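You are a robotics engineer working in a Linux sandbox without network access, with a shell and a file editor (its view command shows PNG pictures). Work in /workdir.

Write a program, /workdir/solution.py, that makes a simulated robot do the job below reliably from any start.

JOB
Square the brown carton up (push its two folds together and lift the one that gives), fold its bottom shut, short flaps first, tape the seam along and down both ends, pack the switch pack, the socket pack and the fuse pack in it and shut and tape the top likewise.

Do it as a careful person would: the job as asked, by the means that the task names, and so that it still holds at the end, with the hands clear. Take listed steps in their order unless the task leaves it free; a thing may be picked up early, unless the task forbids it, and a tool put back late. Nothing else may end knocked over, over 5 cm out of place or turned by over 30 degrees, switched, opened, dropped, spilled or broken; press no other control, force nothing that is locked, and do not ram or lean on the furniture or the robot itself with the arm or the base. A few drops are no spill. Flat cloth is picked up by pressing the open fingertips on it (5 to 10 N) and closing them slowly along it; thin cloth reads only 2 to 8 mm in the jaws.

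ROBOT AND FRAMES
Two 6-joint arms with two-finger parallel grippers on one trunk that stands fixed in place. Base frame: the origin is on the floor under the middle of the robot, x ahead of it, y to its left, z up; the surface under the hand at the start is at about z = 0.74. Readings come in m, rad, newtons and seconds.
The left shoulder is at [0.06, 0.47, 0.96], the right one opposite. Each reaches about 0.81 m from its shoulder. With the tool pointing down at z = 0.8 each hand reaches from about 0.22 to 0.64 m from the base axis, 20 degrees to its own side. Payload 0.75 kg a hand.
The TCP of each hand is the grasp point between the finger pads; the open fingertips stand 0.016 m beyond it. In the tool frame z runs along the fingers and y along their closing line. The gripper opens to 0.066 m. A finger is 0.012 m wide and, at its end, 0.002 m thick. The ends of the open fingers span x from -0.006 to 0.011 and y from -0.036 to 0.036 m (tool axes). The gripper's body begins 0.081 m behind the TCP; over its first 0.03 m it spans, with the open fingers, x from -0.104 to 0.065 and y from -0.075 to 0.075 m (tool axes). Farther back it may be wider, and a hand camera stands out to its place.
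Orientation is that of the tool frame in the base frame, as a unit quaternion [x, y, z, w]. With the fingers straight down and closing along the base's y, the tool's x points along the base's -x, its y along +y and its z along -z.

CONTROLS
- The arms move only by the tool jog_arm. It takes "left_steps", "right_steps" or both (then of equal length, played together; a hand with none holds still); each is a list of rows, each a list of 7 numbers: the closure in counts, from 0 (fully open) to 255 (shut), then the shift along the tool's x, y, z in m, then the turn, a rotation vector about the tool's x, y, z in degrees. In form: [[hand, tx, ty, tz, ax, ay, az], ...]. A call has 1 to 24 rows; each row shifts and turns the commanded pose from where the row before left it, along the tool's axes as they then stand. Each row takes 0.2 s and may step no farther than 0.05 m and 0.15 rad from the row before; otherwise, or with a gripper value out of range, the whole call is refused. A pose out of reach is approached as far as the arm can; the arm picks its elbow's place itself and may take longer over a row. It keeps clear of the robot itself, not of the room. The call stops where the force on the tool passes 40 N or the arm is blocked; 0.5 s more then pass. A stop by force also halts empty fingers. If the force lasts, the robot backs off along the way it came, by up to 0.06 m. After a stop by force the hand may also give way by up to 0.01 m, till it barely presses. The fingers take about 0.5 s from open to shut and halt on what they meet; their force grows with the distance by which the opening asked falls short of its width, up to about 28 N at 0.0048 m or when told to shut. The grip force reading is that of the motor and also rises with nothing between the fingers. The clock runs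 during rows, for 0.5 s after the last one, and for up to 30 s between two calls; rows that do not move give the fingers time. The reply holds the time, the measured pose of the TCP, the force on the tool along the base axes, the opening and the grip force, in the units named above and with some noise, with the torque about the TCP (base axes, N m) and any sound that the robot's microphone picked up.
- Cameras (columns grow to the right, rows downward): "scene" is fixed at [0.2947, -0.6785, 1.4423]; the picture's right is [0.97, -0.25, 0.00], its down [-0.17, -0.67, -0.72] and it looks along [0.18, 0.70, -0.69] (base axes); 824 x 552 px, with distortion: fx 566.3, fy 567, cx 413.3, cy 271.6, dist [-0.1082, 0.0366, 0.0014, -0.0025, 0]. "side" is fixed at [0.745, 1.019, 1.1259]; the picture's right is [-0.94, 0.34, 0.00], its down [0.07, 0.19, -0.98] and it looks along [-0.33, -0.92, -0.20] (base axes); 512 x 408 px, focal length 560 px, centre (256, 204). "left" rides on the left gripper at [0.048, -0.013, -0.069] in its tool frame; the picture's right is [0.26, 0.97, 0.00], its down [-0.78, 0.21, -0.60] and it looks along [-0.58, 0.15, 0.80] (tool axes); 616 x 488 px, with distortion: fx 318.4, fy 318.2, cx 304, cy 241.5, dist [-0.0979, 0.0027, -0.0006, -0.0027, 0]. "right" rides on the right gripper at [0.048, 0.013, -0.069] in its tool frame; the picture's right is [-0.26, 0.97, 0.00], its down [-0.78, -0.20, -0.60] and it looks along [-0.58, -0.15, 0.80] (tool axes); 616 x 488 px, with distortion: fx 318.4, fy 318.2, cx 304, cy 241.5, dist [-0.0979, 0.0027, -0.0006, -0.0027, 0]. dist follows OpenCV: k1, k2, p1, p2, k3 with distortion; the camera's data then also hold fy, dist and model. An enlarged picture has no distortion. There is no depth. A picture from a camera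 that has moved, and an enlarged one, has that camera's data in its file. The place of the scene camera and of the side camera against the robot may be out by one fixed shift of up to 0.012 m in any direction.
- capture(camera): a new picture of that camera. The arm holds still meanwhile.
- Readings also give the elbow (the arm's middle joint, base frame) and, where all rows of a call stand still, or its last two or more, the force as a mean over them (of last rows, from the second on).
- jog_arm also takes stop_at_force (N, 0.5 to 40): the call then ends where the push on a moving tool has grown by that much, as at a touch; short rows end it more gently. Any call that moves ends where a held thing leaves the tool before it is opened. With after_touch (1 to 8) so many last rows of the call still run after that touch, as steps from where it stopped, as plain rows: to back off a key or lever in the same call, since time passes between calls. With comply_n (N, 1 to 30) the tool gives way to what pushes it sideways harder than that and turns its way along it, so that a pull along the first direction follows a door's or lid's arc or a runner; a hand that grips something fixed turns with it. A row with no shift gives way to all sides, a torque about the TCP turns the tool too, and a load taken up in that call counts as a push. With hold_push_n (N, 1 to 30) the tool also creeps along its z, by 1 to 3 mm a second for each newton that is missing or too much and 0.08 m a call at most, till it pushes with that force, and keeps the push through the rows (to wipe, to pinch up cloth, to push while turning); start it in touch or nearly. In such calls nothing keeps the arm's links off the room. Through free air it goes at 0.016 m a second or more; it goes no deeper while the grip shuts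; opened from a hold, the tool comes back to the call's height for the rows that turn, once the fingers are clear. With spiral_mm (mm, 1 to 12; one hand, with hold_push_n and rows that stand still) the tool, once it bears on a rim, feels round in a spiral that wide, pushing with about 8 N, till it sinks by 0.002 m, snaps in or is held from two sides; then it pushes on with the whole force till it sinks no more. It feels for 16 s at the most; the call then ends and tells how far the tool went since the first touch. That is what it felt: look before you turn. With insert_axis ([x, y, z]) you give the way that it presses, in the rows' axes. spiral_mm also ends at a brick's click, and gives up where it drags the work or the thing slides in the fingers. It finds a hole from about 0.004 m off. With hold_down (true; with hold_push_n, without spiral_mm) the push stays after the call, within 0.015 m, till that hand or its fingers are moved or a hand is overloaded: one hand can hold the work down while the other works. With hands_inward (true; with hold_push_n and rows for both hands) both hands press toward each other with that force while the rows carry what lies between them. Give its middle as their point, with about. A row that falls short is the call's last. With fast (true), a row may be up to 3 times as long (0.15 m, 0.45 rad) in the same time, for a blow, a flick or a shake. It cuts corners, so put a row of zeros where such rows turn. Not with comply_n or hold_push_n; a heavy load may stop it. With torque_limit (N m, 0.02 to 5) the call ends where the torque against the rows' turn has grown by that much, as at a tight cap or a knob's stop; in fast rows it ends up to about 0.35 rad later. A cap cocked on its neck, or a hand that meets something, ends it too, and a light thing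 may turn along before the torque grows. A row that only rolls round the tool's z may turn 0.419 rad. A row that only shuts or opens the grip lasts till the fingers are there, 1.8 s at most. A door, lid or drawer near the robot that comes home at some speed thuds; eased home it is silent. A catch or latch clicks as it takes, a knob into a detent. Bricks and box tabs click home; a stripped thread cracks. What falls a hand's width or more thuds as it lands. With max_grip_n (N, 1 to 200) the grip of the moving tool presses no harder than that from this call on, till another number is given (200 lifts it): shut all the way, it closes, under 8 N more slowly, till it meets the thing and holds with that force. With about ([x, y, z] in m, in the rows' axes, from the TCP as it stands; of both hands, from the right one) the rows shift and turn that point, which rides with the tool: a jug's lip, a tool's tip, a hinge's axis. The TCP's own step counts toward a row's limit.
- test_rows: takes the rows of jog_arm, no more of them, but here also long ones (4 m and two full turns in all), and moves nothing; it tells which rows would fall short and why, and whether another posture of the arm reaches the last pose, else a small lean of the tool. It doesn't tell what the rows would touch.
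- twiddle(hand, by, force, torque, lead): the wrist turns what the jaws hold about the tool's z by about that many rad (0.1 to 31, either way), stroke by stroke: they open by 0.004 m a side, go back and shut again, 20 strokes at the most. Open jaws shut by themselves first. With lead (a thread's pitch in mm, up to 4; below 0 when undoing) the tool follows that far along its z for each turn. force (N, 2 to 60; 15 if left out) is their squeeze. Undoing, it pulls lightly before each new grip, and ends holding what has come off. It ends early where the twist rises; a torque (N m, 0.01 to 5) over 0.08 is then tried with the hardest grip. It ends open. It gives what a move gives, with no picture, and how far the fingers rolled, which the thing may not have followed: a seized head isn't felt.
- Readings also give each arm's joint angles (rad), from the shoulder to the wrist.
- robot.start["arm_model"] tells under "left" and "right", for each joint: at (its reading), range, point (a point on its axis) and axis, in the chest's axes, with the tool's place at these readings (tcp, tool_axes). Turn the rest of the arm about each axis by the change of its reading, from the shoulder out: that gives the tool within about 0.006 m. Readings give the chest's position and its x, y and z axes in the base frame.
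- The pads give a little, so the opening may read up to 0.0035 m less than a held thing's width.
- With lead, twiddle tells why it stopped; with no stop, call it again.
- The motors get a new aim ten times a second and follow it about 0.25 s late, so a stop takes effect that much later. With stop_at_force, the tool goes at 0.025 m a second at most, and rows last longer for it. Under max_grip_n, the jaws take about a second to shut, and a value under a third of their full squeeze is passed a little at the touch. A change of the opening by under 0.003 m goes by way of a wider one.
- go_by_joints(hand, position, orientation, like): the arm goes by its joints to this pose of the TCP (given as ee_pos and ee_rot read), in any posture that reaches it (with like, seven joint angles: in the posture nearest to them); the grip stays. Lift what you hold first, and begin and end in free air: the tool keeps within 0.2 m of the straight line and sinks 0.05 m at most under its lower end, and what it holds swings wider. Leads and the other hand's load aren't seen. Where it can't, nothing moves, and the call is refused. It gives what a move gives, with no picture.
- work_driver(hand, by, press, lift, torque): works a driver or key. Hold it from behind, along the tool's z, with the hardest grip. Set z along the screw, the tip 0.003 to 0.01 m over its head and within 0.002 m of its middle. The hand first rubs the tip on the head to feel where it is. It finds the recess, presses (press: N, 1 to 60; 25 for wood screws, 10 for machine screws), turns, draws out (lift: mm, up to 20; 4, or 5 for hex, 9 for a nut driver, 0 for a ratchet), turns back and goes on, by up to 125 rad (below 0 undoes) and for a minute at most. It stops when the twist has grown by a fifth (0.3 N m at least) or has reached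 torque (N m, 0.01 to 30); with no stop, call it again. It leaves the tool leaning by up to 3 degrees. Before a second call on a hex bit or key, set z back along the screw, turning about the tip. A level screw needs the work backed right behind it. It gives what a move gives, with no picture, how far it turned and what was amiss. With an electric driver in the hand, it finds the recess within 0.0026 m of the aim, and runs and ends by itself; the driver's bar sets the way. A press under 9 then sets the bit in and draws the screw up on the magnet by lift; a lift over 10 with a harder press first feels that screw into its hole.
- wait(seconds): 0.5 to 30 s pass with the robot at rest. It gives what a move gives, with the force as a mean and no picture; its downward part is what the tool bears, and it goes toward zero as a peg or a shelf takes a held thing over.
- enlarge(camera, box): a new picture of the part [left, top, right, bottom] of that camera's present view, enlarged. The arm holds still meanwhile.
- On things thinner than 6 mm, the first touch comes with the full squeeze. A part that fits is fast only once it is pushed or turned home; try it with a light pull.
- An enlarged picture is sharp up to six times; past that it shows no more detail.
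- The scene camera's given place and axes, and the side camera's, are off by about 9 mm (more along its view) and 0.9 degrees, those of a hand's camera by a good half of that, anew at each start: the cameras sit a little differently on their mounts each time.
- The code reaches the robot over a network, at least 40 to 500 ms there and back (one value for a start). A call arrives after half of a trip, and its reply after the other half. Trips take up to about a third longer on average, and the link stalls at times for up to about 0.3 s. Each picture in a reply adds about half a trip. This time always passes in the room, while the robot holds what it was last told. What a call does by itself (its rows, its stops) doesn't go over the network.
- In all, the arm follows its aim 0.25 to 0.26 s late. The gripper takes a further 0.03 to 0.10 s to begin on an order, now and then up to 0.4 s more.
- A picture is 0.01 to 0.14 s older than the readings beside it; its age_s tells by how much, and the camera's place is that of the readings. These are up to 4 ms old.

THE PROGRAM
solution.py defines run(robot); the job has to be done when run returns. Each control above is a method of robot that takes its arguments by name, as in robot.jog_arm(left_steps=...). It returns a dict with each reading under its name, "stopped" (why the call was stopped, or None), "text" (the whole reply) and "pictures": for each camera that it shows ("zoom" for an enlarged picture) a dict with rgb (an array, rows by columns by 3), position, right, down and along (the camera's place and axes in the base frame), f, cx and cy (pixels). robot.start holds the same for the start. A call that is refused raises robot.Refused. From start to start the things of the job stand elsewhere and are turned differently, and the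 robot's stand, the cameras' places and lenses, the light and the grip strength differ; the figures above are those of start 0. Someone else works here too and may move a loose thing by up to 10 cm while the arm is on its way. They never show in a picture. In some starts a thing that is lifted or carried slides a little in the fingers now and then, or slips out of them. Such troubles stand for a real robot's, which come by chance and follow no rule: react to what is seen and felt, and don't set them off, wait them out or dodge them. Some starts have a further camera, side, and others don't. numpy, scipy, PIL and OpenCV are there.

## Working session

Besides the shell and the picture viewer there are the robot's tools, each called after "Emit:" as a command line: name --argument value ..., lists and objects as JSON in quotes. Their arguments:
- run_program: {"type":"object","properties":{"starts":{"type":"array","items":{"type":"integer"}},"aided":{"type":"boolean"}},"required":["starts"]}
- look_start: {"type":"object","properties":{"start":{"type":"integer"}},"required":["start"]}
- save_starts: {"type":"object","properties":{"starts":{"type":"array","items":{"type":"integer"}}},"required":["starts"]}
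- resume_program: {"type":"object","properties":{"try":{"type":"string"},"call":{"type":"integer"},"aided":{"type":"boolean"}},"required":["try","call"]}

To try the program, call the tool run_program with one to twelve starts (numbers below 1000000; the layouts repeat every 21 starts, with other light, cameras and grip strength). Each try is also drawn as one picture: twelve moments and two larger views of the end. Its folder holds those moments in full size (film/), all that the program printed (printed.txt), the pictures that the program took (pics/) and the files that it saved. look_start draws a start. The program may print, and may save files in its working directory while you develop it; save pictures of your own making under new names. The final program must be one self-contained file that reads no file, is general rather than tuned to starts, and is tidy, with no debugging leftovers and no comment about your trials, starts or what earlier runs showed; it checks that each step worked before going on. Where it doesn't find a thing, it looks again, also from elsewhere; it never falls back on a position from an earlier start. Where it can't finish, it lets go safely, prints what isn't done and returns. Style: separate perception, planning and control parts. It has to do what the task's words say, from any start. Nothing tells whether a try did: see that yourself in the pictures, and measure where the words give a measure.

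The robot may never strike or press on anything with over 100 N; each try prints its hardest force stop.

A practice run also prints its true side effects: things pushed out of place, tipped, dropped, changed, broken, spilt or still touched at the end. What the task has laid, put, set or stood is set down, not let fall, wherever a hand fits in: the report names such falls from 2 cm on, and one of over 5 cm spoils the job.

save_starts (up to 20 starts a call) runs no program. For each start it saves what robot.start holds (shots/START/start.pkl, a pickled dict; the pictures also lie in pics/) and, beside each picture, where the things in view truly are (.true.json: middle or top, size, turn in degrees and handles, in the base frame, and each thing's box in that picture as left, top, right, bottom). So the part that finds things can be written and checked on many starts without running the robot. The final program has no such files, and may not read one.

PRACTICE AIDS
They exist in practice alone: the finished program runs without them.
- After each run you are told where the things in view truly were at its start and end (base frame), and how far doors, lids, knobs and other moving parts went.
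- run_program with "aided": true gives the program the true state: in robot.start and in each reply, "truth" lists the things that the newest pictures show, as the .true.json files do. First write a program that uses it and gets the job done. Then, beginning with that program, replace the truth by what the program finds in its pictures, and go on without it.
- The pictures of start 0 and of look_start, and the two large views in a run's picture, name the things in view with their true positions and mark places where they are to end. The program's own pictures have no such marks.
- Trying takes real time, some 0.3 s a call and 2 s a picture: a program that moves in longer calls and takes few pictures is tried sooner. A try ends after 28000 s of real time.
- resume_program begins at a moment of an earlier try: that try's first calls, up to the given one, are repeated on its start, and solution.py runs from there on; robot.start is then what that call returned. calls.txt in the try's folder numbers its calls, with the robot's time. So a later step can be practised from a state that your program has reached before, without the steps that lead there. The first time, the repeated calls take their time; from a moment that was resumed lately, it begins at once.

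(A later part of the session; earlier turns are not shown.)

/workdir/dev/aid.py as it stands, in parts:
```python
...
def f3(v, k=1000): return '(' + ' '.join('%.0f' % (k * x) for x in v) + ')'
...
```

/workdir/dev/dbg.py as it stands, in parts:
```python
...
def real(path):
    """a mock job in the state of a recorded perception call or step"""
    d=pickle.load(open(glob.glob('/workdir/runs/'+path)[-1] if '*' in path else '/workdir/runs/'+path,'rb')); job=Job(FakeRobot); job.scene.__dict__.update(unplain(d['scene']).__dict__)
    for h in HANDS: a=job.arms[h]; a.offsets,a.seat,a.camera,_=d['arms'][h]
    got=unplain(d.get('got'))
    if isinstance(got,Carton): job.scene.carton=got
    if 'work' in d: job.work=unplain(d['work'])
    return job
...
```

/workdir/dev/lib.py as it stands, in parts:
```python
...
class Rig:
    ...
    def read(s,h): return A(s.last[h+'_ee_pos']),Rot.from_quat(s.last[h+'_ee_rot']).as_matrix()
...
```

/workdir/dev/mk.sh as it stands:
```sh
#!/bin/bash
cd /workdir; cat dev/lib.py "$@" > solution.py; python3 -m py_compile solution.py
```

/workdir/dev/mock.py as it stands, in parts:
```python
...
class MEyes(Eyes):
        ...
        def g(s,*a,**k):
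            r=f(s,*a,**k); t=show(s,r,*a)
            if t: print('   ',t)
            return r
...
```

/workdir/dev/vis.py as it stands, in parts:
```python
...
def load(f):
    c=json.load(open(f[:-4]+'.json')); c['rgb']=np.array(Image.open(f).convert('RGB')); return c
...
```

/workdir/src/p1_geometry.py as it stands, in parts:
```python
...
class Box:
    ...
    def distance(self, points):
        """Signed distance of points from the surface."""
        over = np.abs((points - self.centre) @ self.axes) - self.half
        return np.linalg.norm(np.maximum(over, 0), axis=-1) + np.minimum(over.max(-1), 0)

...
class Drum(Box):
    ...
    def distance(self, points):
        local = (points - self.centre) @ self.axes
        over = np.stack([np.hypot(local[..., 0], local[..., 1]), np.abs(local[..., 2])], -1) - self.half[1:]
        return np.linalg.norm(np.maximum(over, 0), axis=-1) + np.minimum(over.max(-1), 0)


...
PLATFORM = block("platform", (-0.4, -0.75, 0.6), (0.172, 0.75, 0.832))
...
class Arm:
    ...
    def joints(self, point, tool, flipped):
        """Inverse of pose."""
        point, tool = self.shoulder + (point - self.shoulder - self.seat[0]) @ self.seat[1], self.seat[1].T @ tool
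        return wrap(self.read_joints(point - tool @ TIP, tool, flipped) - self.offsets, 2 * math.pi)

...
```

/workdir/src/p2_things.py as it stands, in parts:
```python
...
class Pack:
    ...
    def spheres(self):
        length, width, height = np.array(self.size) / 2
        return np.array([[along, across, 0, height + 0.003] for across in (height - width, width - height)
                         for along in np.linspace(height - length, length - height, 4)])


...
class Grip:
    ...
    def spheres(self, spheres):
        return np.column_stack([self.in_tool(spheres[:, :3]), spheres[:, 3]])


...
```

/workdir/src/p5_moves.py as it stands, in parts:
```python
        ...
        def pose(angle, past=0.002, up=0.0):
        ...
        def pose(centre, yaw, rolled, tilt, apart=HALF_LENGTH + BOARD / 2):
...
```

```bash
cd /workdir && export OMP_NUM_THREADS=1 && cat > /tmp/a.py <<'E'
exec(open('/workdir/dev/dbg.py').read())
for run in sorted(glob.glob('/workdir/runs/07[67]*')):
    run=run.split('/')[-1]
    job=real(run+'/state1.pkl'); J=pickle.load(open('/workdir/runs/'+run+'/joints.pkl','rb'))
    for h,q,cmd,F,T,n in J:
        C,r=job.arms[h].spheres(q); g=PLATFORM.distance(C)-r
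        if g.min()<.03 or run=='076_start22' and n in (292,293,305,306,320,331,332): print(run,n,h,q,'gap %.3f'%g.min(),g.argmin(),f3(C[g.argmin()]),F,job.arms[h].pose(q)[1][:,2])
E
python3 /tmp/a.py | head -50; grep -h TEXT runs/07[67]*/log.txt | cut -c1-200 | sort | uniq -c | sort -rn | head -5
```

```text
076_start15 107 left [ 1.252  0.409  2.153  0.467 -0.578  0.234] gap 0.028 21 (195 61 870) [2.8, -7.5, -4.9] [ 0.533 -0.716 -0.451]
076_start15 231 left [ 1.333  0.455  2.117  0.7   -0.641  0.119] gap 0.013 21 (178 46 861) [-2.6, 6.6, 4.2] [ 0.591 -0.671 -0.448]
076_start15 232 left [ 1.299  0.479  2.062  0.681 -0.599  0.105] gap 0.020 21 (193 37 861) [-3.0, 7.3, 3.2] [ 0.587 -0.671 -0.453]
076_start15 233 left [ 1.3    0.483  2.06   0.669 -0.604  0.107] gap 0.019 21 (193 36 860) [-6.9, 7.9, 3.4] [ 0.585 -0.676 -0.449]
076_start15 235 left [ 1.165  0.46   2.184  0.189 -0.626  0.412] gap 0.028 21 (213 79 848) [-6.3, 9.8, 2.9] [ 0.488 -0.747 -0.452]
076_start15 236 left [ 1.17   0.592  2.166  0.174 -0.761  0.453] gap 0.025 21 (213 77 809) [-8.3, 14.4, 9.6] [ 0.501 -0.75  -0.432]
076_start15 237 left [ 1.192  0.577  2.209  0.201 -0.772  0.448] gap 0.013 21 (201 86 808) [2.9, -5.8, -6.8] [ 0.498 -0.743 -0.447]
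076_start15 383 left [ 1.226  0.533  1.752 -1.251  0.295 -1.601] gap 0.030 20 (207 77 881) [-0.5, -0.3, 4.6] [ 0.501 -0.503 -0.704]
076_start15 425 left [ 1.235  0.502  2.103  0.79  -0.394 -0.491] gap 0.019 21 (207 97 817) [-2.6, 5.2, 2.8] [ 0.501 -0.548 -0.67 ]
076_start15 426 left [ 1.217  0.536  2.034  0.821 -0.363 -0.543] gap 0.026 13 (206 40 866) [-2.3, 7.0, 4.0] [ 0.499 -0.55  -0.67 ]
076_start15 427 left [ 1.215  0.537  2.028  0.84  -0.364 -0.561] gap 0.028 13 (208 39 866) [-6.7, 8.0, 2.5] [ 0.504 -0.548 -0.668]
076_start15 428 left [ 1.256  0.437  2.02   1.304 -0.379 -0.958] gap 0.028 21 (211 78 854) [-3.7, 5.4, -8.2] [ 0.545 -0.5   -0.673]
076_start15 429 left [ 1.268  0.538  2.009  1.055 -0.426 -0.68 ] gap 0.020 21 (208 72 820) [-8.1, 11.6, 8.3] [ 0.552 -0.515 -0.656]
076_start15 430 left [ 1.276  0.52   2.069  1.008 -0.444 -0.613] gap 0.012 21 (200 86 816) [3.1, -6.9, -5.9] [ 0.549 -0.507 -0.665]
076_start15 438 left [ 1.268  0.509  2.093  0.926 -0.43  -0.563] gap 0.012 21 (200 92 816) [-2.4, 5.2, 4.6] [ 0.53  -0.524 -0.666]
076_start15 439 left [ 1.251  0.536  2.028  0.967 -0.398 -0.631] gap 0.022 13 (200 35 866) [-1.9, 6.4, 3.3] [ 0.526 -0.526 -0.668]
076_start15 440 left [ 1.248  0.538  2.024  0.976 -0.401 -0.637] gap 0.024 13 (202 35 867) [-5.8, 6.8, 4.2] [ 0.531 -0.524 -0.666]
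076_start15 441 left [ 1.252  0.433  2.023  1.31  -0.376 -0.956] gap 0.030 21 (211 79 855) [-2.5, 4.5, -7.1] [ 0.545 -0.498 -0.674]
076_start15 442 left [ 1.267  0.537  2.012  1.049 -0.425 -0.676] gap 0.020 21 (208 73 820) [-10.1, 14.2, 10.4] [ 0.55  -0.516 -0.657]
076_start15 443 left [ 1.278  0.521  2.07   1.009 -0.444 -0.612] gap 0.011 21 (199 86 815) [2.4, -7.2, -5.6] [ 0.547 -0.507 -0.666]
076_start15 469 left [ 1.208  0.477  1.869  1.48  -0.314  1.939] gap 0.030 20 (210 98 878) [0.5, -0.3, 17.4] [ 0.535 -0.532 -0.657]
076_start22 66 left [ 1.071  0.434  1.955 -0.033  0.739  0.503] gap 0.029 21 (196 148 871) [8.0, -5.6, 6.6] [ 0.004 -0.005 -1.   ]
076_start22 67 left [ 1.072  0.433  1.956 -0.036  0.737  0.504] gap 0.029 21 (195 148 871) [4.1, -4.0, 0.2] [ 0.006 -0.005 -1.   ]
076_start22 76 left [ 1.204  0.886  1.197 -0.06   0.785  0.06 ] gap 0.029 11 (208 -79 851) [-1.0, 0.0, 13.1] [ 0.116 -0.238 -0.964]
076_start22 116 left [ 1.242  0.41   2.174  0.494 -0.596  0.146] gap 0.026 21 (192 64 868) [3.5, -6.8, -5.2] [ 0.531 -0.716 -0.452]
076_start22 239 left [ 1.311  0.449  2.134  0.707 -0.639  0.041] gap 0.015 21 (179 49 862) [-2.3, 6.4, 4.0] [ 0.583 -0.675 -0.453]
076_start22 240 left [ 1.285  0.476  2.079  0.691 -0.606  0.03 ] gap 0.019 21 (191 38 861) [-3.8, 7.7, 3.8] [ 0.58  -0.677 -0.454]
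076_start22 241 left [ 1.284  0.476  2.076  0.686 -0.6    0.021] gap 0.020 21 (192 38 862) [-8.4, 7.4, 1.7] [ 0.575 -0.68  -0.455]
076_start22 243 left [ 1.165  0.457  2.196  0.246 -0.633  0.313] gap 0.024 21 (208 77 850) [-5.8, 9.1, 3.6] [ 0.488 -0.747 -0.452]
076_start22 244 left [ 1.162  0.59   2.174  0.209 -0.747  0.361] gap 0.021 21 (209 76 810) [-9.4, 13.7, 8.3] [ 0.491 -0.749 -0.446]
076_start22 245 left [ 1.181  0.572  2.227  0.233 -0.772  0.36 ] gap 0.010 21 (198 87 809) [3.8, -5.2, -6.8] [ 0.492 -0.742 -0.456]
076_start22 291 left [ 1.07   0.315  2.165 -0.04   0.394 -0.026] gap 0.019 8 (209 124 836) [2.2, -2.4, 3.5] [ 0.125 -0.225 -0.966]
076_start22 292 left [ 1.065  0.329  2.169 -0.028  0.385 -0.045] gap 0.016 9 (206 132 853) [0.8, -1.2, 3.4] [ 0.117 -0.219 -0.969]
076_start22 293 left [ 0.915  0.407  2.023  0.063  0.449 -0.267] gap 0.073 11 (243 123 878) [-5.7, 4.8, 2.6] [ 0.119 -0.225 -0.967]
076_start22 304 left [ 1.072  0.313  2.167 -0.052  0.394 -0.016] gap 0.019 8 (209 124 836) [1.1, -0.4, 3.1] [ 0.129 -0.223 -0.966]
076_start22 305 left [ 1.07   0.323  2.167 -0.024  0.389 -0.044] gap 0.017 9 (205 130 856) [0.3, -1.5, 3.9] [ 0.117 -0.223 -0.968]
076_start22 306 left [ 0.917  0.397  2.029  0.058  0.448 -0.261] gap 0.073 11 (242 123 880) [-6.0, 5.1, 2.3] [ 0.124 -0.228 -0.966]
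076_start22 319 left [ 1.067  0.322  2.16  -0.029  0.393 -0.038] gap 0.019 9 (207 128 858) [-0.4, -2.3, 2.9] [ 0.121 -0.225 -0.967]
076_start22 320 left [ 1.067  0.331  2.167 -0.025  0.384 -0.044] gap 0.016 9 (206 131 853) [-0.8, -2.6, 2.6] [ 0.117 -0.22  -0.968]
076_start22 330 left [ 1.064  0.313  2.17  -0.034  0.386 -0.047] gap 0.020 9 (207 131 859) [-0.1, -1.9, 2.8] [ 0.126 -0.23  -0.965]
076_start22 331 left [ 1.063  0.331  2.17  -0.032  0.379 -0.044] gap 0.017 9 (207 132 853) [-1.2, 2.3, 14.7] [ 0.121 -0.221 -0.968]
076_start22 332 left [ 0.924  0.407  2.028  0.061  0.444 -0.268] gap 0.069 11 (240 122 877) [-8.1, 3.5, 8.4] [ 0.119 -0.227 -0.967]
076_start22 504 left [ 1.214  0.502  2.113  0.793 -0.4   -0.567] gap 0.021 21 (209 97 818) [-2.5, 5.5, 3.7] [ 0.497 -0.553 -0.668]
076_start22 505 left [ 1.196  0.538  2.047  0.817 -0.375 -0.608] gap 0.027 13 (208 41 865) [-3.5, 6.6, 2.4] [ 0.498 -0.554 -0.667]
076_start22 506 left [ 1.195  0.539  2.042  0.843 -0.37  -0.633] gap 0.028 13 (209 41 865) [-6.3, 10.8, 2.6] [ 0.5   -0.549 -0.67 ]
076_start22 507 left [ 1.244  0.447  2.021  1.322 -0.387 -1.035] gap 0.028 21 (211 76 853) [-3.3, 5.2, -7.3] [ 0.543 -0.501 -0.675]
076_start22 508 left [ 1.248  0.545  2.015  1.079 -0.434 -0.763] gap 0.023 21 (211 72 819) [-9.7, 14.6, 11.2] [ 0.552 -0.511 -0.659]
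076_start22 509 left [ 1.26   0.531  2.071  1.033 -0.451 -0.701] gap 0.013 21 (201 85 814) [2.4, -6.7, -5.6] [ 0.546 -0.505 -0.668]
076_start32 108 left [ 1.223  0.387  2.193  0.504 -0.549  0.181] gap 0.029 21 (194 63 871) [2.9, -5.7, -6.1] [ 0.531 -0.718 -0.45 ]
076_start32 254 left [ 1.322  0.438  2.146  0.769 -0.611  0.05 ] gap 0.013 21 (173 44 861) [-2.5, 4.8, 4.9] [ 0.587 -0.673 -0.45 ]
      1    TEXT time: 3.0 / left_ee_pos: [0.4172, 0.3049, 0.9701] / left_ee_rot: [0.0, 1.0, 0.005, -0.01] / left_contact_force: [-0.3, 2.0, -0.2] / left_ft_torque: [-0.12, -0.07, -0.05] / left_grip_width: 0.0
      1    TEXT time: 3.0 / left_ee_pos: [0.4041, 0.3312, 1.0591] / left_ee_rot: [0.001, 1.0, 0.004, -0.011] / left_contact_force: [-3.1, 0.9, -2.7] / left_ft_torque: [-0.09, -0.07, -0.01] / left_grip_width: 
      1    TEXT time: 2.8 / left_ee_pos: [0.3757, 0.1815, 0.9717] / left_ee_rot: [0.001, 1.0, 0.009, -0.009] / left_contact_force: [-1.2, 1.6, -1.5] / left_ft_torque: [-0.06, -0.02, 0.01] / left_grip_width: 0
      1    TEXT time: 2.7 / left_ee_pos: [0.4007, 0.2265, 0.9759] / left_ee_rot: [0.001, 1.0, 0.008, -0.009] / left_contact_force: [-1.9, 2.6, -0.5] / left_ft_torque: [-0.01, -0.09, -0.01] / left_grip_width: 
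      1    TEXT time: 2.6 / left_ee_pos: [0.396, 0.2352, 1.012] / left_ee_rot: [0.001, 1.0, 0.006, -0.009] / left_contact_force: [2.4, -1.1, 1.4] / left_ft_torque: [-0.01, 0.1, -0.02] / left_grip_width: 0.066
```

```bash
cd /workdir; wc -l src/*; cat src/mk.sh; cat dev/ed.py; cat src/p5_moves.py
```

```text
     3 src/mk.sh
   308 src/p1_geometry.py
   190 src/p2_things.py
   136 src/p3_control.py
   268 src/p4_planning.py
   496 src/p5_moves.py
   178 src/p6_views.py
   177 src/p7_fitting.py
   252 src/p8_eyes.py
   558 src/p9_job.py
  2566 total
#!/bin/sh
# mk.sh [dev files...]: build solution.py from the parts, with optional development files appended
cd /workdir && cat src/p[1-9]_*.py "$@" > solution.py && python3 -m py_compile solution.py
def sub(f,a,b):
    import glob
    f=glob.glob(f'/workdir/src/{f}_*.py')[0] if len(f)==2 else f
    s=open(f).read(); assert s.count(a)==1,(f,s.count(a),a); open(f,'w').write(s.replace(a,b))
def between(f,a,b,new):
    import glob
    f=glob.glob(f'/workdir/src/{f}_*.py')[0] if len(f)==2 else f
    s=open(f).read(); i=s.index(a); j=s.index(b,i+1) if b else len(s); open(f,'w').write(s[:i]+new+s[j:])


# ======================================================================================
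# Planning: where things go
# ======================================================================================

DOWN = np.diag([-1.0, 1.0, -1.0])
WORK = Carton(0.38, -0.09, -40, lying=False, corner=90)    # both hands reach all sides of it here
RELAY = block("relay", (0.49, -0.05, 0), (0.6, 0.07, 1))    # where the right hand leaves a pack for the left
LANE = 0.33                                      # how far from the flat carton's middle the hands reach out low
PACKING_LEAN = {"switch pack": 30, "socket pack": 30, "fuse pack": 10}


def outline(half):
    """Points round a rectangle, at a height at which the packs and the gun are met."""
    return Box("", vec(0, 0, 0), np.eye(3), vec(*half[:2], 0)).edges(0.012)[0][::2] * vec(*half[:2], 0) + 0.765 * Z


def laid(points, places):
    """The points moved to each place (x, y, yaw)."""
    turned = points @ np.swapaxes(axis_turns(2, np.radians(places[..., 2])), -1, -2)
    return turned + (places * vec(1, 1, 0))[..., None, :]


def gap(points, boxes):
    return np.min([box.distance(points).min(-1) for box in boxes] + [np.ones(points.shape[:-2])], axis=0)


def pack_gap(pack, boxes):
    return gap(laid(outline(np.array(pack.size) / 2), vec(pack.x, pack.y, pack.yaw)), boxes)


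def stretch(points, shoulder):
    """How far points on the table lie beyond the place where that shoulder's hand can surely slide things."""
    return np.linalg.norm(points[..., :2] - shoulder[:2], axis=-1) - 0.69


def is_inside(carton, pack):
    return carton.ground().distance(pack.centre) < -0.02


def is_near(thing, place, distance, angle):
    return np.linalg.norm(thing.centre - place.centre) < distance and abs(wrap(thing.yaw - place.yaw)) < angle


def nearer_hand(arms, point):
    """The hand that is to look at a point: the left one, unless it lies well to the right."""
    left, right = (np.linalg.norm(arms[hand].shoulder - point) for hand in HANDS)
    return "left" if left < right + 0.1 else "right"


def with_corner(carton, corner, slid=0.0):
    """The lying carton opened to another angle, its left fold having slid by so much."""
    x, y, _ = carton.centre + (0.075 * (cos(corner) - cos(carton.corner)) + slid) * carton.axes[:, 0]
    return replace(carton, x=x, y=y, corner=corner)


def work_place(scene):
    """Where the carton is to stand bottom up: as near to the best place as the table's edge and the gun allow."""
    def room(carton):
        ground = carton.ground()
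        return min(gap(laid(outline(ground.half), vec(carton.x, carton.y, carton.yaw)), scene.gun.boxes()), 0.07)

    x = max(WORK.x, scene.table.corners()[:, 0].min() + 0.095)
    return max((replace(WORK, x=x, y=WORK.y + 0.01 * k, yaw=WORK.yaw + 1.5 * k) for k in range(5)), key=room)


def packing_place(work):
    """Where the carton is to stand on its bottom, which suits the left hand better."""
    ahead = max(0.004, work.x - WORK.x - 0.02)
    return replace(work, x=WORK.x + ahead, y=max(work.y, WORK.y + 0.02 + ahead / 2), yaw=WORK.yaw - 3)


def work_zone(work):
    """The ground that the standing carton and the hands at its ends take."""
    return [carton.ground().grown(by) for carton in (work, packing_place(work)) for by in (0.025, vec(0.07, -0.025, 0))]


def squaring_zone(flat):
    """The ground that the flat carton and the hands at its folds take."""
    ground = flat.ground()
    lane = block("lane", (-LANE, -0.022, -1), (LANE, 0.022, 1))
    return [ground.grown(0.012), lane.placed(ground.centre, ground.axes)]


def strongest_squeeze(places, shoulder):
    """The force with which the arms can push along a carton's length at each place (x, y, yaw) and not count as blocked."""
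    across = axis_turns(2, np.radians(places[..., 2]))[..., :2, 1]
    levers = [np.abs(((places[..., :2] - shoulder[:2] * (1, side)) * across).sum(-1)) for side in (1, -1)]
    return 10.2 / np.maximum(*levers)


def squaring_place(scene, shoulder):
    """The place for the flat carton that leaves room at both folds and needs the least to be moved.

    If the carton is moved at all, it is to end with some room to spare. A pack that lies
    out of the left shoulder's reach has to be able to pass behind it.
    """
    farthest = 0.46 if all(stretch(pack.centre, shoulder) < 0.03 for pack in scene.packs.values()) else 0.385
    flat, fixed, options = scene.carton, scene.gun.boxes() + scene.fixtures + [PLATFORM], []
    shifts = np.array([[dx, dy, 0] for dx, dy in itertools.product(np.linspace(-0.14, 0.14, 29), repeat=2)])
    for yaw in {flat.yaw, -80, -88, -96}:
        turned = replace(flat, yaw=yaw)
        places = vec(flat.x, flat.y, yaw) + shifts
        rim = laid(outline(flat.ground().half), places)
        lane = laid(outline((LANE, 0.015)), places)
        moved = np.linalg.norm(shifts, axis=1) + abs(yaw - flat.yaw) / 1000
        spare = 0.01 * (moved > 1e-6)
        faults = np.array([0.006 - gap(rim, fixed), 0.012 - gap(lane, fixed), 0.19 - rim[..., 0].min(-1),
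                           -0.05 - scene.on_table(rim).min(-1), places[:, 0] - farthest, -0.235 - places[:, 1],
                           (23.5 - strongest_squeeze(places, shoulder)) / 100])
        cost = 30 * np.maximum(faults + spare, 0).sum(0) + moved + 6 * spare
        for pack in scene.packs.values():
            points = laid(outline(np.array(pack.size) / 2), vec(pack.x, pack.y, pack.yaw)) - shifts[:, None]
            cost += 0.07 * (gap(points, squaring_zone(turned)) < spare)
        options.append((cost.min(), *places[cost.argmin()]))
    _, x, y, yaw = min(options)
    return replace(flat, x=x, y=y, yaw=yaw)


def pack_places(scene, pack, zone, work, shoulder):
    """Places to which a pack can slide, with how bad each is: in the zone, or awkward to pack from.

    The first one is where it lies now.
    """
    steps = np.linspace(-0.18, 0.18, 25)
    moves = np.array([(0, 0, 0), *itertools.product(steps, steps, range(-90, 91, 15))])
    start, rim = vec(pack.x, pack.y, pack.yaw), outline(np.array(pack.size) / 2)
    others = [box for own in scene.packs.values() if own.name != pack.name for box in own.boxes()]
    solid = others + scene.gun.boxes() + scene.fixtures + [scene.carton.ground(), PLATFORM]
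    for share in (1, 0.75, 0.5, 0.3, 0.15):
        points = laid(rim, start + share * moves)
        free = gap(points, solid) >= min(0.012 * share, gap(laid(rim, start), solid) - 0.001)
        borne = (scene.on_table(points).min(-1) >= -0.02) & ((scene.on_table(points.mean(-2)) >= 0.034) | (share < 1))
        moves = moves[free & borne | ~moves.any(1)]
    places = start + moves
    points, lean = laid(rim, places), PACKING_LEAN[pack.name]
    wrists = laid((HAND + TIP[2]) * np.array([[sign * sin(lean), 0, cos(lean)] for sign in (1, -1)]), places)
    reach = np.linalg.norm(wrists + 0.755 * Z - shoulder, axis=-1).min(-1)
    awkward = np.maximum([reach - 0.555, 0.025 - gap(points, others), 0.1 - gap(points, [work.ground()]),
                          0.25 - points[..., 0].min(-1)], 0).sum(0)
    return places, 10 * np.maximum(0.014 - gap(points, zone), 0) + np.where(stretch(places, shoulder) < 0.005, awkward, 0.3)


# ======================================================================================
# Planning: the hands' moves for each step
# ======================================================================================

def sliding_plans(thing, goal, spot, size):
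    """Press the open fingertips on a spot of a thing's top and slide it. Labels are openings."""
    plans = []
    for bearing, lean in itertools.product(range(0, 360, 30), (-36, -27, -15, 0, 15, 27, 36)):
        chord = min(size[0] / max(abs(sin(bearing)), 0.01), size[1] / max(abs(cos(bearing)), 0.01))
        grip = Grip(spot + TIP_WIDTH / 2 * abs(sin(lean)) * Z, turn(Z, bearing) @ turn(Y, -lean) @ DOWN)
        (start, tool), (end, end_tool) = (grip.on(vec(x, y, TABLE), turn(Z, yaw)) for x, y, yaw in (thing, goal))
        opening = min(OPEN, chord - 0.026)
        plans.append(Plan([[(start + 0.06 * Z, tool)], [(start, tool)], [(end, end_tool)], [(end + 0.06 * Z, end_tool)]],
                          abs(lean) / 100 + 20 * (OPEN - opening), opening))
    return plans


def shoving_plans(arm, flat, goal):
    """Two hands slide the flat carton, each by its own half, so that it follows their turn."""
    spot = vec(-0.135, 0, 0.0085) if arm.hand == "left" else vec(0.08, 0, 0.011)
    return sliding_plans((flat.x, flat.y, flat.yaw), (goal.x, goal.y, goal.yaw), spot, (1, 1))


# The carton only gives if each fold is pushed at the height of its crease. With the rear finger on
# the table, the leaning hand's opening sets the height of the front one.
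SQUARING_OPENINGS = {"left": 0.0, "right": 0.009}
SQUARING = [(5, 9, 13), (20, 30), (40, 55, 70, 90, 105)]     # angles of the walls, stage by stage
OVER_SQUARE = TABLE + 0.111                      # pressed down to here, the lifted fold springs back to square
SQUARING_SLIDE = 0.05                            # the left fold comes in by this much, away from the packs


def squaring_plans(arm, carton):
    """Fingertips push the two folds together, and the right one lifts its fold past square.

    The left one is stood on the table beside its fold, and the right one slides the carton against it.
    Stages: over the fold, beside it, against it, those of SQUARING, and the left hand's retreat.
    """
    u = carton.axes[:, 0]
    inward, before, lowest = (u, 0.001, -0.001) if arm.hand == "left" else (-u, -0.015, 0.002)
    left = vec(carton.x, carton.y, TABLE) - (0.117 + 0.075 * cos(carton.corner)) * u
    half = SQUARING_OPENINGS[arm.hand] / 2 + TIP_THICKNESS
    plans = []
    for sign, aside in itertools.product((1, -1), (0, -15, 15) if arm.hand == "left" else (0,)):
        def pose(angle, past=0.002, up=0.0):
            angle = max(angle, carton.corner)
            fold = left + (carton.corner < 10) * np.interp(angle, (30, 70), (0, 1)) * (SQUARING_SLIDE * u + 0.002 * Z)
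            if arm.hand == "left":
                lean = np.interp(angle, (30, 80), (30, 48))
                tool = turn(u, aside * min((lean - 30) / 10, 1)) @ frame(pointing((u, lean)), sign * u)
            else:
                fold = fold + 0.22 * u + 0.15 * (cos(angle) * u + sin(angle - 2) * Z)
                tool = frame(pointing((-u, 30)), sign * u)
            point = fold + (past - half * cos(30)) * inward + (half * sin(30) + up) * Z
            return point, arm.within_reach(point, tool)

        ends = [(0, 0), (-0.025, 0.008), (-0.055, 0.035)] if arm.hand == "left" else [(0.014, -0.012), *[(0.02, -0.022)] * 2]
        plans.append(Plan([[pose(0, before - 0.004, 0.06)], [pose(0, before - 0.004, 0.008), pose(0, before, lowest)],
                           [pose(0, up=0.75 * lowest), pose(0)],
                           *[[pose(angle) for angle in angles] for angles in SQUARING],
                           [pose(105, past, up) for past, up in ends]], abs(aside) / 40))
    return plans


def turning_plans(arm, carton, goal, roll):
    """Three fingertips clamp the end walls, lift the carton, roll it and set it down.

    The right hand is open and rolls; the left one is shut and serves as a pivot.
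    Stages: above, beside, touching, carrying, setting down, letting go, away.
    """
    spot = 0.01 * (Y if carton.lying else -Z if roll else 0 * Z)
    level = turn(Z, -carton.yaw) @ carton.axes
    high, bearing = vec(goal.x - 0.005, goal.y + 0.005, 0.95), -70
    if arm.hand == "left":
        inward, twists, tilts = X, (0, 180, 25, 155, 205, 335), itertools.product((30, 42), (30, 42))
    else:
        inward, twists = -X, [k + twist for k in (0, 180) for twist in (0, -25, 25, -50, 50)]
        tilts = itertools.product((-42, -28, 28, 42), (-45, -30, 30, 45))
    plans = []
    for (first, last), twist in itertools.product(tilts, twists):
        def pose(centre, yaw, rolled, tilt, apart=HALF_LENGTH + BOARD / 2):
            axes = turn(Z, yaw) @ turn(X, rolled) @ level
            tool = (turn(Z, yaw) if arm.hand == "left" else axes) @ turn(X, twist) @ frame(inward, Y)
            normal, way = tool[:, 2], -np.sign(np.cross(tool[:, 1], tool[:, 2])[2]) if arm.hand == "left" else 1
            tool = tool @ turn(Y, way * tilt)
            point = centre + axes @ spot - apart * normal
            point = point - TIP_WIDTH / 2 * np.clip(3 * tool[:, 0] @ normal, -1, 1) * tool[:, 0]
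            return point, arm.within_reach(point, tool) if apart > 0.12 or arm.hand == "left" else tool

        start, end = (carton.centre, carton.yaw, 0), (goal.centre, goal.yaw, roll)
        carry = [pose(carton.centre + 0.035 * Z, *start[1:], first)]
        carry += [pose(high, bearing, roll * share, 30 if arm.hand == "left" else (first + share * (last - first)) / 2)
                  for share in np.linspace(0, 1, abs(roll) // 30 + 1) if roll]
        plans.append(Plan([[pose(carton.centre + 0.12 * Z, *start[1:], first, 0.145)], [pose(*start, first, 0.131)],
                           [pose(*start, first)], carry + [pose(goal.centre + 0.04 * Z, *end[1:], last)],
                           [pose(goal.centre - 0.002 * Z, *end[1:], last)], [pose(*end, last, 0.128)],
                           [pose(goal.centre + 0.03 * Z, *end[1:], last, 0.129),
                            pose(goal.centre + 0.13 * Z, *end[1:], last, 0.148)]],
                          (abs(wrap(twist, 180)) + abs(first) + abs(last)) / 200))
    return plans


def flap_plans(arm, carton, long, goal):
    """Shut fingers swing two facing flaps to the goal angle, pushing against each other.

    Stages: above, beside the flap, swinging, away.
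    """
    side = (3 if arm.hand == "left" else 2) if long else (0 if arm.hand == "left" else 1)
    hinge, start = carton.hinge(side)[0], carton.upper[side]
    inward = unit(carton.hinge(side ^ 1)[0] - hinge)
    way = 1 if goal > 0 else -1
    if way < 0:
        leans = (-90, 0), (25, 20)
    else:
        leans = ((-30, 25, 92), (35, 30, 40)) if long else ((-60, 0, 60, 120, 158), (42, 27, 22, 13, 5))
    sweep = np.linspace(min(start, goal - 20) if way > 0 else start, goal, 9)
    if long and arm.hand == "left":
        aside = (25, 38, 0), (15, 30, 0), (10, 15, 0.3)
    else:
        aside = (0, 0, 0), (8, 0, 0.2), *([(8, -12, 0.4), (8, 12, 0.4)] if long else [])
    plans = []
    for sign, (upright, along, cost) in itertools.product((1, -1), aside):
        def pose(angle, radius=None):
            radius = radius or np.interp(angle, (25, 82) if long else (110, 158), (0.057, 0.047))
            point = hinge + radius * (cos(angle) * Z + sin(angle) * inward)
            point = point + way * BOARD * (sin(angle) * Z - cos(angle) * inward)
            slant = pointing((inward, np.interp(angle, *leans) - upright), (carton.axes[:, 0], along))
            return point, arm.within_reach(point, frame(slant, sign * inward))

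        before = sweep[0] - way * 20
        away = [pose(0.65 * goal, 0.062 if long else 0.057), pose(0.35 * goal, 0.075 if way > 0 else 0.062)]
        plans.append(Plan([[pose(np.clip(before + way * 8, -70, 20), 0.125)], [pose(before)],
                           [pose(angle) for angle in sweep], away + [pose(way * 10, 0.135)]], cost))
    return plans


def pressing_plans(arm, carton):
    """Shut fingers hold the nearer short flap down, out of the far long flap's way.

    Stages: above, over the flap, pressing it down, staying there, away.
    """
    u, w, _ = carton.axes.T
    end, across, depth = (-1, -0.02, -0.003) if arm.hand == "left" else (1, -0.028, -0.013)
    plans = []
    for sign, lean in itertools.product((1, -1), (25, 35, 45)):
        def pose(height):
            point = carton.at(end * 0.062, across, SHORT_HINGE + height)
            return point, arm.within_reach(point, frame(pointing((-end * u, lean)), sign * w))

        plans.append(Plan([[pose(0.11)], [pose(0.06)], [pose(0.035), pose(depth)], [pose(depth)] * len(TUCKING),
                           [pose(depth), pose(0.03), pose(0.12)]], abs(lean - 35) / 50))
    return plans


TUCKING = ((20, OPEN), (44, OPEN), (44, 0.054), (44, 0.042))    # the right hand's tilt and opening


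def tucking_plans(arm, carton):
    """The right hand's inner finger holds its short flap down and the outer one folds the far long flap on to it.

    The left hand holds the other short flap. Stages: above, over the flap, holding it down, folding, away.
    """
    if arm.hand == "left":
        return pressing_plans(arm, carton)
    u, w, _ = carton.axes.T
    plans = []
    for sign, lean in itertools.product((1, -1), (10, 20, 30)):
        def pose(across, height, tilt, opening=OPEN, back=0.0):
            tool = turn(u, tilt) @ frame(pointing((-u, lean)), sign * w)
            inner = carton.at(0.064, across, SHORT_HINGE + height) - back * tool[:, 2]
            point = inner + sign * opening / 2 * tool[:, 1]
            return point, arm.within_reach(point, tool)

        plans.append(Plan([[pose(0.056, 0.11, 8)], [pose(0.056, 0.05, 8)], [pose(0.032, 0.04, 5), pose(0.023, -0.014, 3)],
                           [pose(0.021, -0.014, *own) for own in TUCKING],
                           [pose(0.028, -0.012, 30), pose(0.03, -0.01, 30, back=0.04), pose(0.032, 0, 26, back=0.115)]],
                          abs(lean - 20) / 50))
    return plans


def pack_grips(pack):
    """Grips across a pack, leaning along it. Each comes with a cost."""
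    for end, roll, lean, shift in itertools.product((0, 180), (0, 180), (0, 8, 16, 24, 30, 36), (0, 0.012, 0.022, 0.03)):
        if shift < pack.size[0] / 3.5:
            point = turn(Z, end) @ vec(-shift, 0, 0.017 - pack.size[2] / 2)
            yield Grip(point, turn(Z, end) @ turn(Y, -lean) @ DOWN @ turn(Z, roll)), 15 * shift + lean / 200


def pack_slots(scene, pack):
    """Where a pack may go: the two large ones stacked at one end of the floor, the small one at the other."""
    carton, floor = scene.carton, TABLE + 2 * BOARD
    if pack.name == "fuse pack":
        places = [(along, yaw, floor) for along, yaw in ((-0.06, 0), (-0.06, 180), (-0.066, 90), (-0.066, -90))]
    else:
        foot = floor + (pack.name == "socket pack") * PACK_SIZES["switch pack"][2]
        places = [(0.047, yaw, foot) for yaw in (0, 180)]
    slots = [replace(pack, x=carton.at(along, 0, 0)[0], y=carton.at(along, 0, 0)[1], yaw=carton.yaw + yaw, foot=foot)
             for along, yaw, foot in places]
    others = [box for own in scene.packs.values() if own.name != pack.name for box in own.boxes()]
    gaps = [min(pack_gap(slot, others), 0) for slot in slots]
    return [slot for slot, own in zip(slots, gaps) if own > max(gaps) - 0.003]


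def picking_plan(pack, grip):
    point, tool = grip.on(pack.centre, pack.axes)
    return Plan([[(point + 0.06 * Z, tool)], [(point, tool)], [(point + 0.07 * Z, tool)]])


def placing_plan(carton, slot, grip):
    """Stages: over the carton, low inside it, set down, away. The gripper's body has to stay above the walls."""
    point, tool = grip.on(slot.centre, slot.axes)
    aside = carton.axes[:, 0] * (-0.009 if slot.name != "fuse pack" else 0)
    over = aside + (0.925 - slot.foot) * Z
    low = max(-0.002, TABLE + 2 * SHUT + 0.016 + 0.105 * tool[2, 2] - point[2])
    near = max(0.005, low) * Z
    return Plan([[(point + over, tool)], [(point + aside + near, tool)], [(point + near, tool), (point + low * Z, tool)],
                 [(point + over - 0.03 * Z, tool)]], 40 * low, slot)


# The hand slants along the gun's handle, so that the handle's end bears on the palm.
GUN_SLANT = turn(Y, -46) @ np.diag([1.0, -1.0, -1.0])
GUN_GRIP = Grip(vec(0.0455, 0, 0.003) + GUN_SLANT @ TIP, GUN_SLANT)


def gun_plans(gun):
    """The hand may come a little askew; the jaws then draw the gun into line."""
    plans = []
    for askew in (0, -2, 2, -4, 4, -7, 7):
        point, tool = GUN_GRIP.on(gun.centre, gun.axes)
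        plans.append(Plan([[(point + height * Z, turn(Z, askew) @ tool)] for height in (0.1, 0.03, 0, 0.055)],
                          abs(askew) / 10))
    return plans


END_RIPS = 3                                     # tape that covers an end is heard to rip off its roll this often
TRACKS = (-0.004, -0.004, -0.009, 0.001)         # where the roller is aimed beside the seam, try by try

# The roller's way: along the seam, over the shut flaps, and the gun's pitch. It is told into the
# card by as much as makes the soft arm press.
TAPING = {"ready": [(0.16, 0.03, 85)],
          "beside": [(0.147, -0.048, 87)] * 2,
          "up": [(0.106, -0.048, 88), (0.097, -0.048, 90), (0.098, -0.036, 88), (0.098, -0.022, 87), (0.098, -0.008, 86)],
          "over": [(0.092, 0.002, 85), (0.096, 0.009, 85)],
          "on": [(0.094, 0.005, 83), (0.082, 0.003, 77)],
          "held": [(0.068, 0.003, 72), (0.05, 0.002, 70), (0.028, 0.002, 70)],
          "along": [(0, 0.001, 65), (-0.03, 0, 60), (-0.06, -0.001, 52), (-0.09, -0.002, 45)],
          "last": [(-0.107, -0.002, 42)],
          "round": [(-0.121, 0, 40), (-0.14, -0.007, 37)],
          "down": [(-0.112, -0.007, 36), *[(-0.105, height / 1000, 35) for height in range(-7, -48, -5)]],
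          "cut": [(-0.126, -0.046, 60), (-0.16, -0.04, 62), (-0.165, 0.07, 66)]}


def taping_pose(carton, grip, along, height, pitch):
    axes = carton.axes @ turn(Y, pitch) @ turn(X, 90)
    return grip.on(carton.at(along, 0, SHUT + height) - axes @ ROLLER, axes)


def taping_plan(carton, grip, stages=tuple(TAPING)):
    return Plan([[taping_pose(carton, grip, *step) for step in TAPING[name]] for name in stages])


def holding_plans(arm, carton, astride):
    """The left hand holds the carton down: astride the seam at its end, or beside the tape in its middle.

    Stages: above, pressing, away.
    """
    u, w, _ = carton.axes.T
    if astride:
        options = [(carton.at(-0.075, 0, SHUT), frame(pointing((u, 48)), w) @ turn(Z, roll)) for roll in (0, 180)]
    else:
        options = [(carton.at(along, 0.055, SHUT), frame(pointing((u, lean), (-w, 60 - lean)), u) @ turn(Z, roll))
                   for along in (0.02, 0.04) for lean in (35, 22) for roll in range(0, 360, 45)]
    plans = []
    for point, tool in options:
        tool = arm.within_reach(point - 0.02 * Z, tool)
        plans.append(Plan([[(point + 0.075 * Z, tool)], [(point - 0.003 * Z, tool)],
                           [(point + 0.02 * Z, tool), (point + 0.06 * Z - 0.07 * tool[:, 2], tool)]]))
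    return plans


# ======================================================================================
# Control: the tape gun's roller
# ======================================================================================

class Roller:
    """Guides the held gun's roller over a carton. Places count along the seam, across it and over it.

    The gun gives way in the fingers when it presses, which the arm's readings do not show. Toward
    the card this is felt by touch; sideways it is allowed for by aiming at `track` off the seam.
    """

    def __init__(self, mover, carton, grip, track):
        self.mover, self.control, self.carton, self.grip = mover, mover.control, carton, grip
        self.track = self.aside = track
        self.give = np.zeros(3)

    def place(self):
        centre, axes = self.grip.carried(*self.control.pose("right"))
        return (centre + axes @ ROLLER - self.carton.at(0, 0, SHUT)) @ self.carton.axes + self.give

    def roll(self, way, face=None, step=0.004):
        """Roll along the way, pressing on the face with that normal if there is one. Returns the sounds heard."""
        heard = len(self.control.sounds)
        for goal in way:
            for _ in range(5):
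                place = self.go(*goal, step)
                if face is None or self.feel(place, face) < 0.0035:
                    break
        return self.control.sounds[heard:]

    def go(self, along, height, pitch, step):
        """Tell the roller to a place. Returns where it has got to."""
        point, tool = taping_pose(self.carton, self.grip, along, height, pitch)
        stopped = self.mover.follow({"right": [(point + self.carton.axes @ (self.aside * Y - self.give), tool)]}, step)
        self.control.check_hold("right", HANDLE_WIDTH)
        place = self.place()
        if stopped or abs(place[0] - along) > 0.042:
            raise Snag("the gun is held up")
        self.aside = np.clip(self.aside + 0.7 * (self.track - place[1]), -0.025, 0.015)
        return place

    def feel(self, place, face):
        """Note that the roller, which seems to be at the place, lies on the face. Returns how far the gun gave."""
        gave = abs(face[0]) * (HALF_LENGTH + BOARD / 2) + ROLLER_RADIUS - place @ face
        self.give += gave * face
        if np.abs(self.give).max() > 0.042:
            raise Snag("the carton is not felt where it was seen")
        return gave

    def climb(self, way):
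        """Raise the roller till it gets over the first corner. Returns the sounds heard."""
        self.give[0] = 0
        sounds = self.roll(way)
        while self.place()[0] > HALF_LENGTH + 0.001 and self.give[2] > -0.02:
            self.give[2] -= 0.003
            sounds += self.roll(way[-1:])
        return sounds

    def descend(self, way):
        """Roll down the last end till the tape covers it. Returns the sounds heard."""
        if self.place()[2] > 0.001:
            raise Snag("the roller does not get round the corner")
        sounds = []
        for goal in way:
            if sounds.count("rip") < END_RIPS:
                sounds += self.roll([goal], -X, 0.003)
        return sounds

    def lift_off(self):
        along, _, height = self.place()
        self.control.aim["right"] = self.control.measured("right")
        self.mover.shift("right", 0.12 * along * self.carton.axes[:, 0] + 0.01 * Z, 0.004)
        self.mover.shift("right", (0.1 - height) * Z, 0.01)
```

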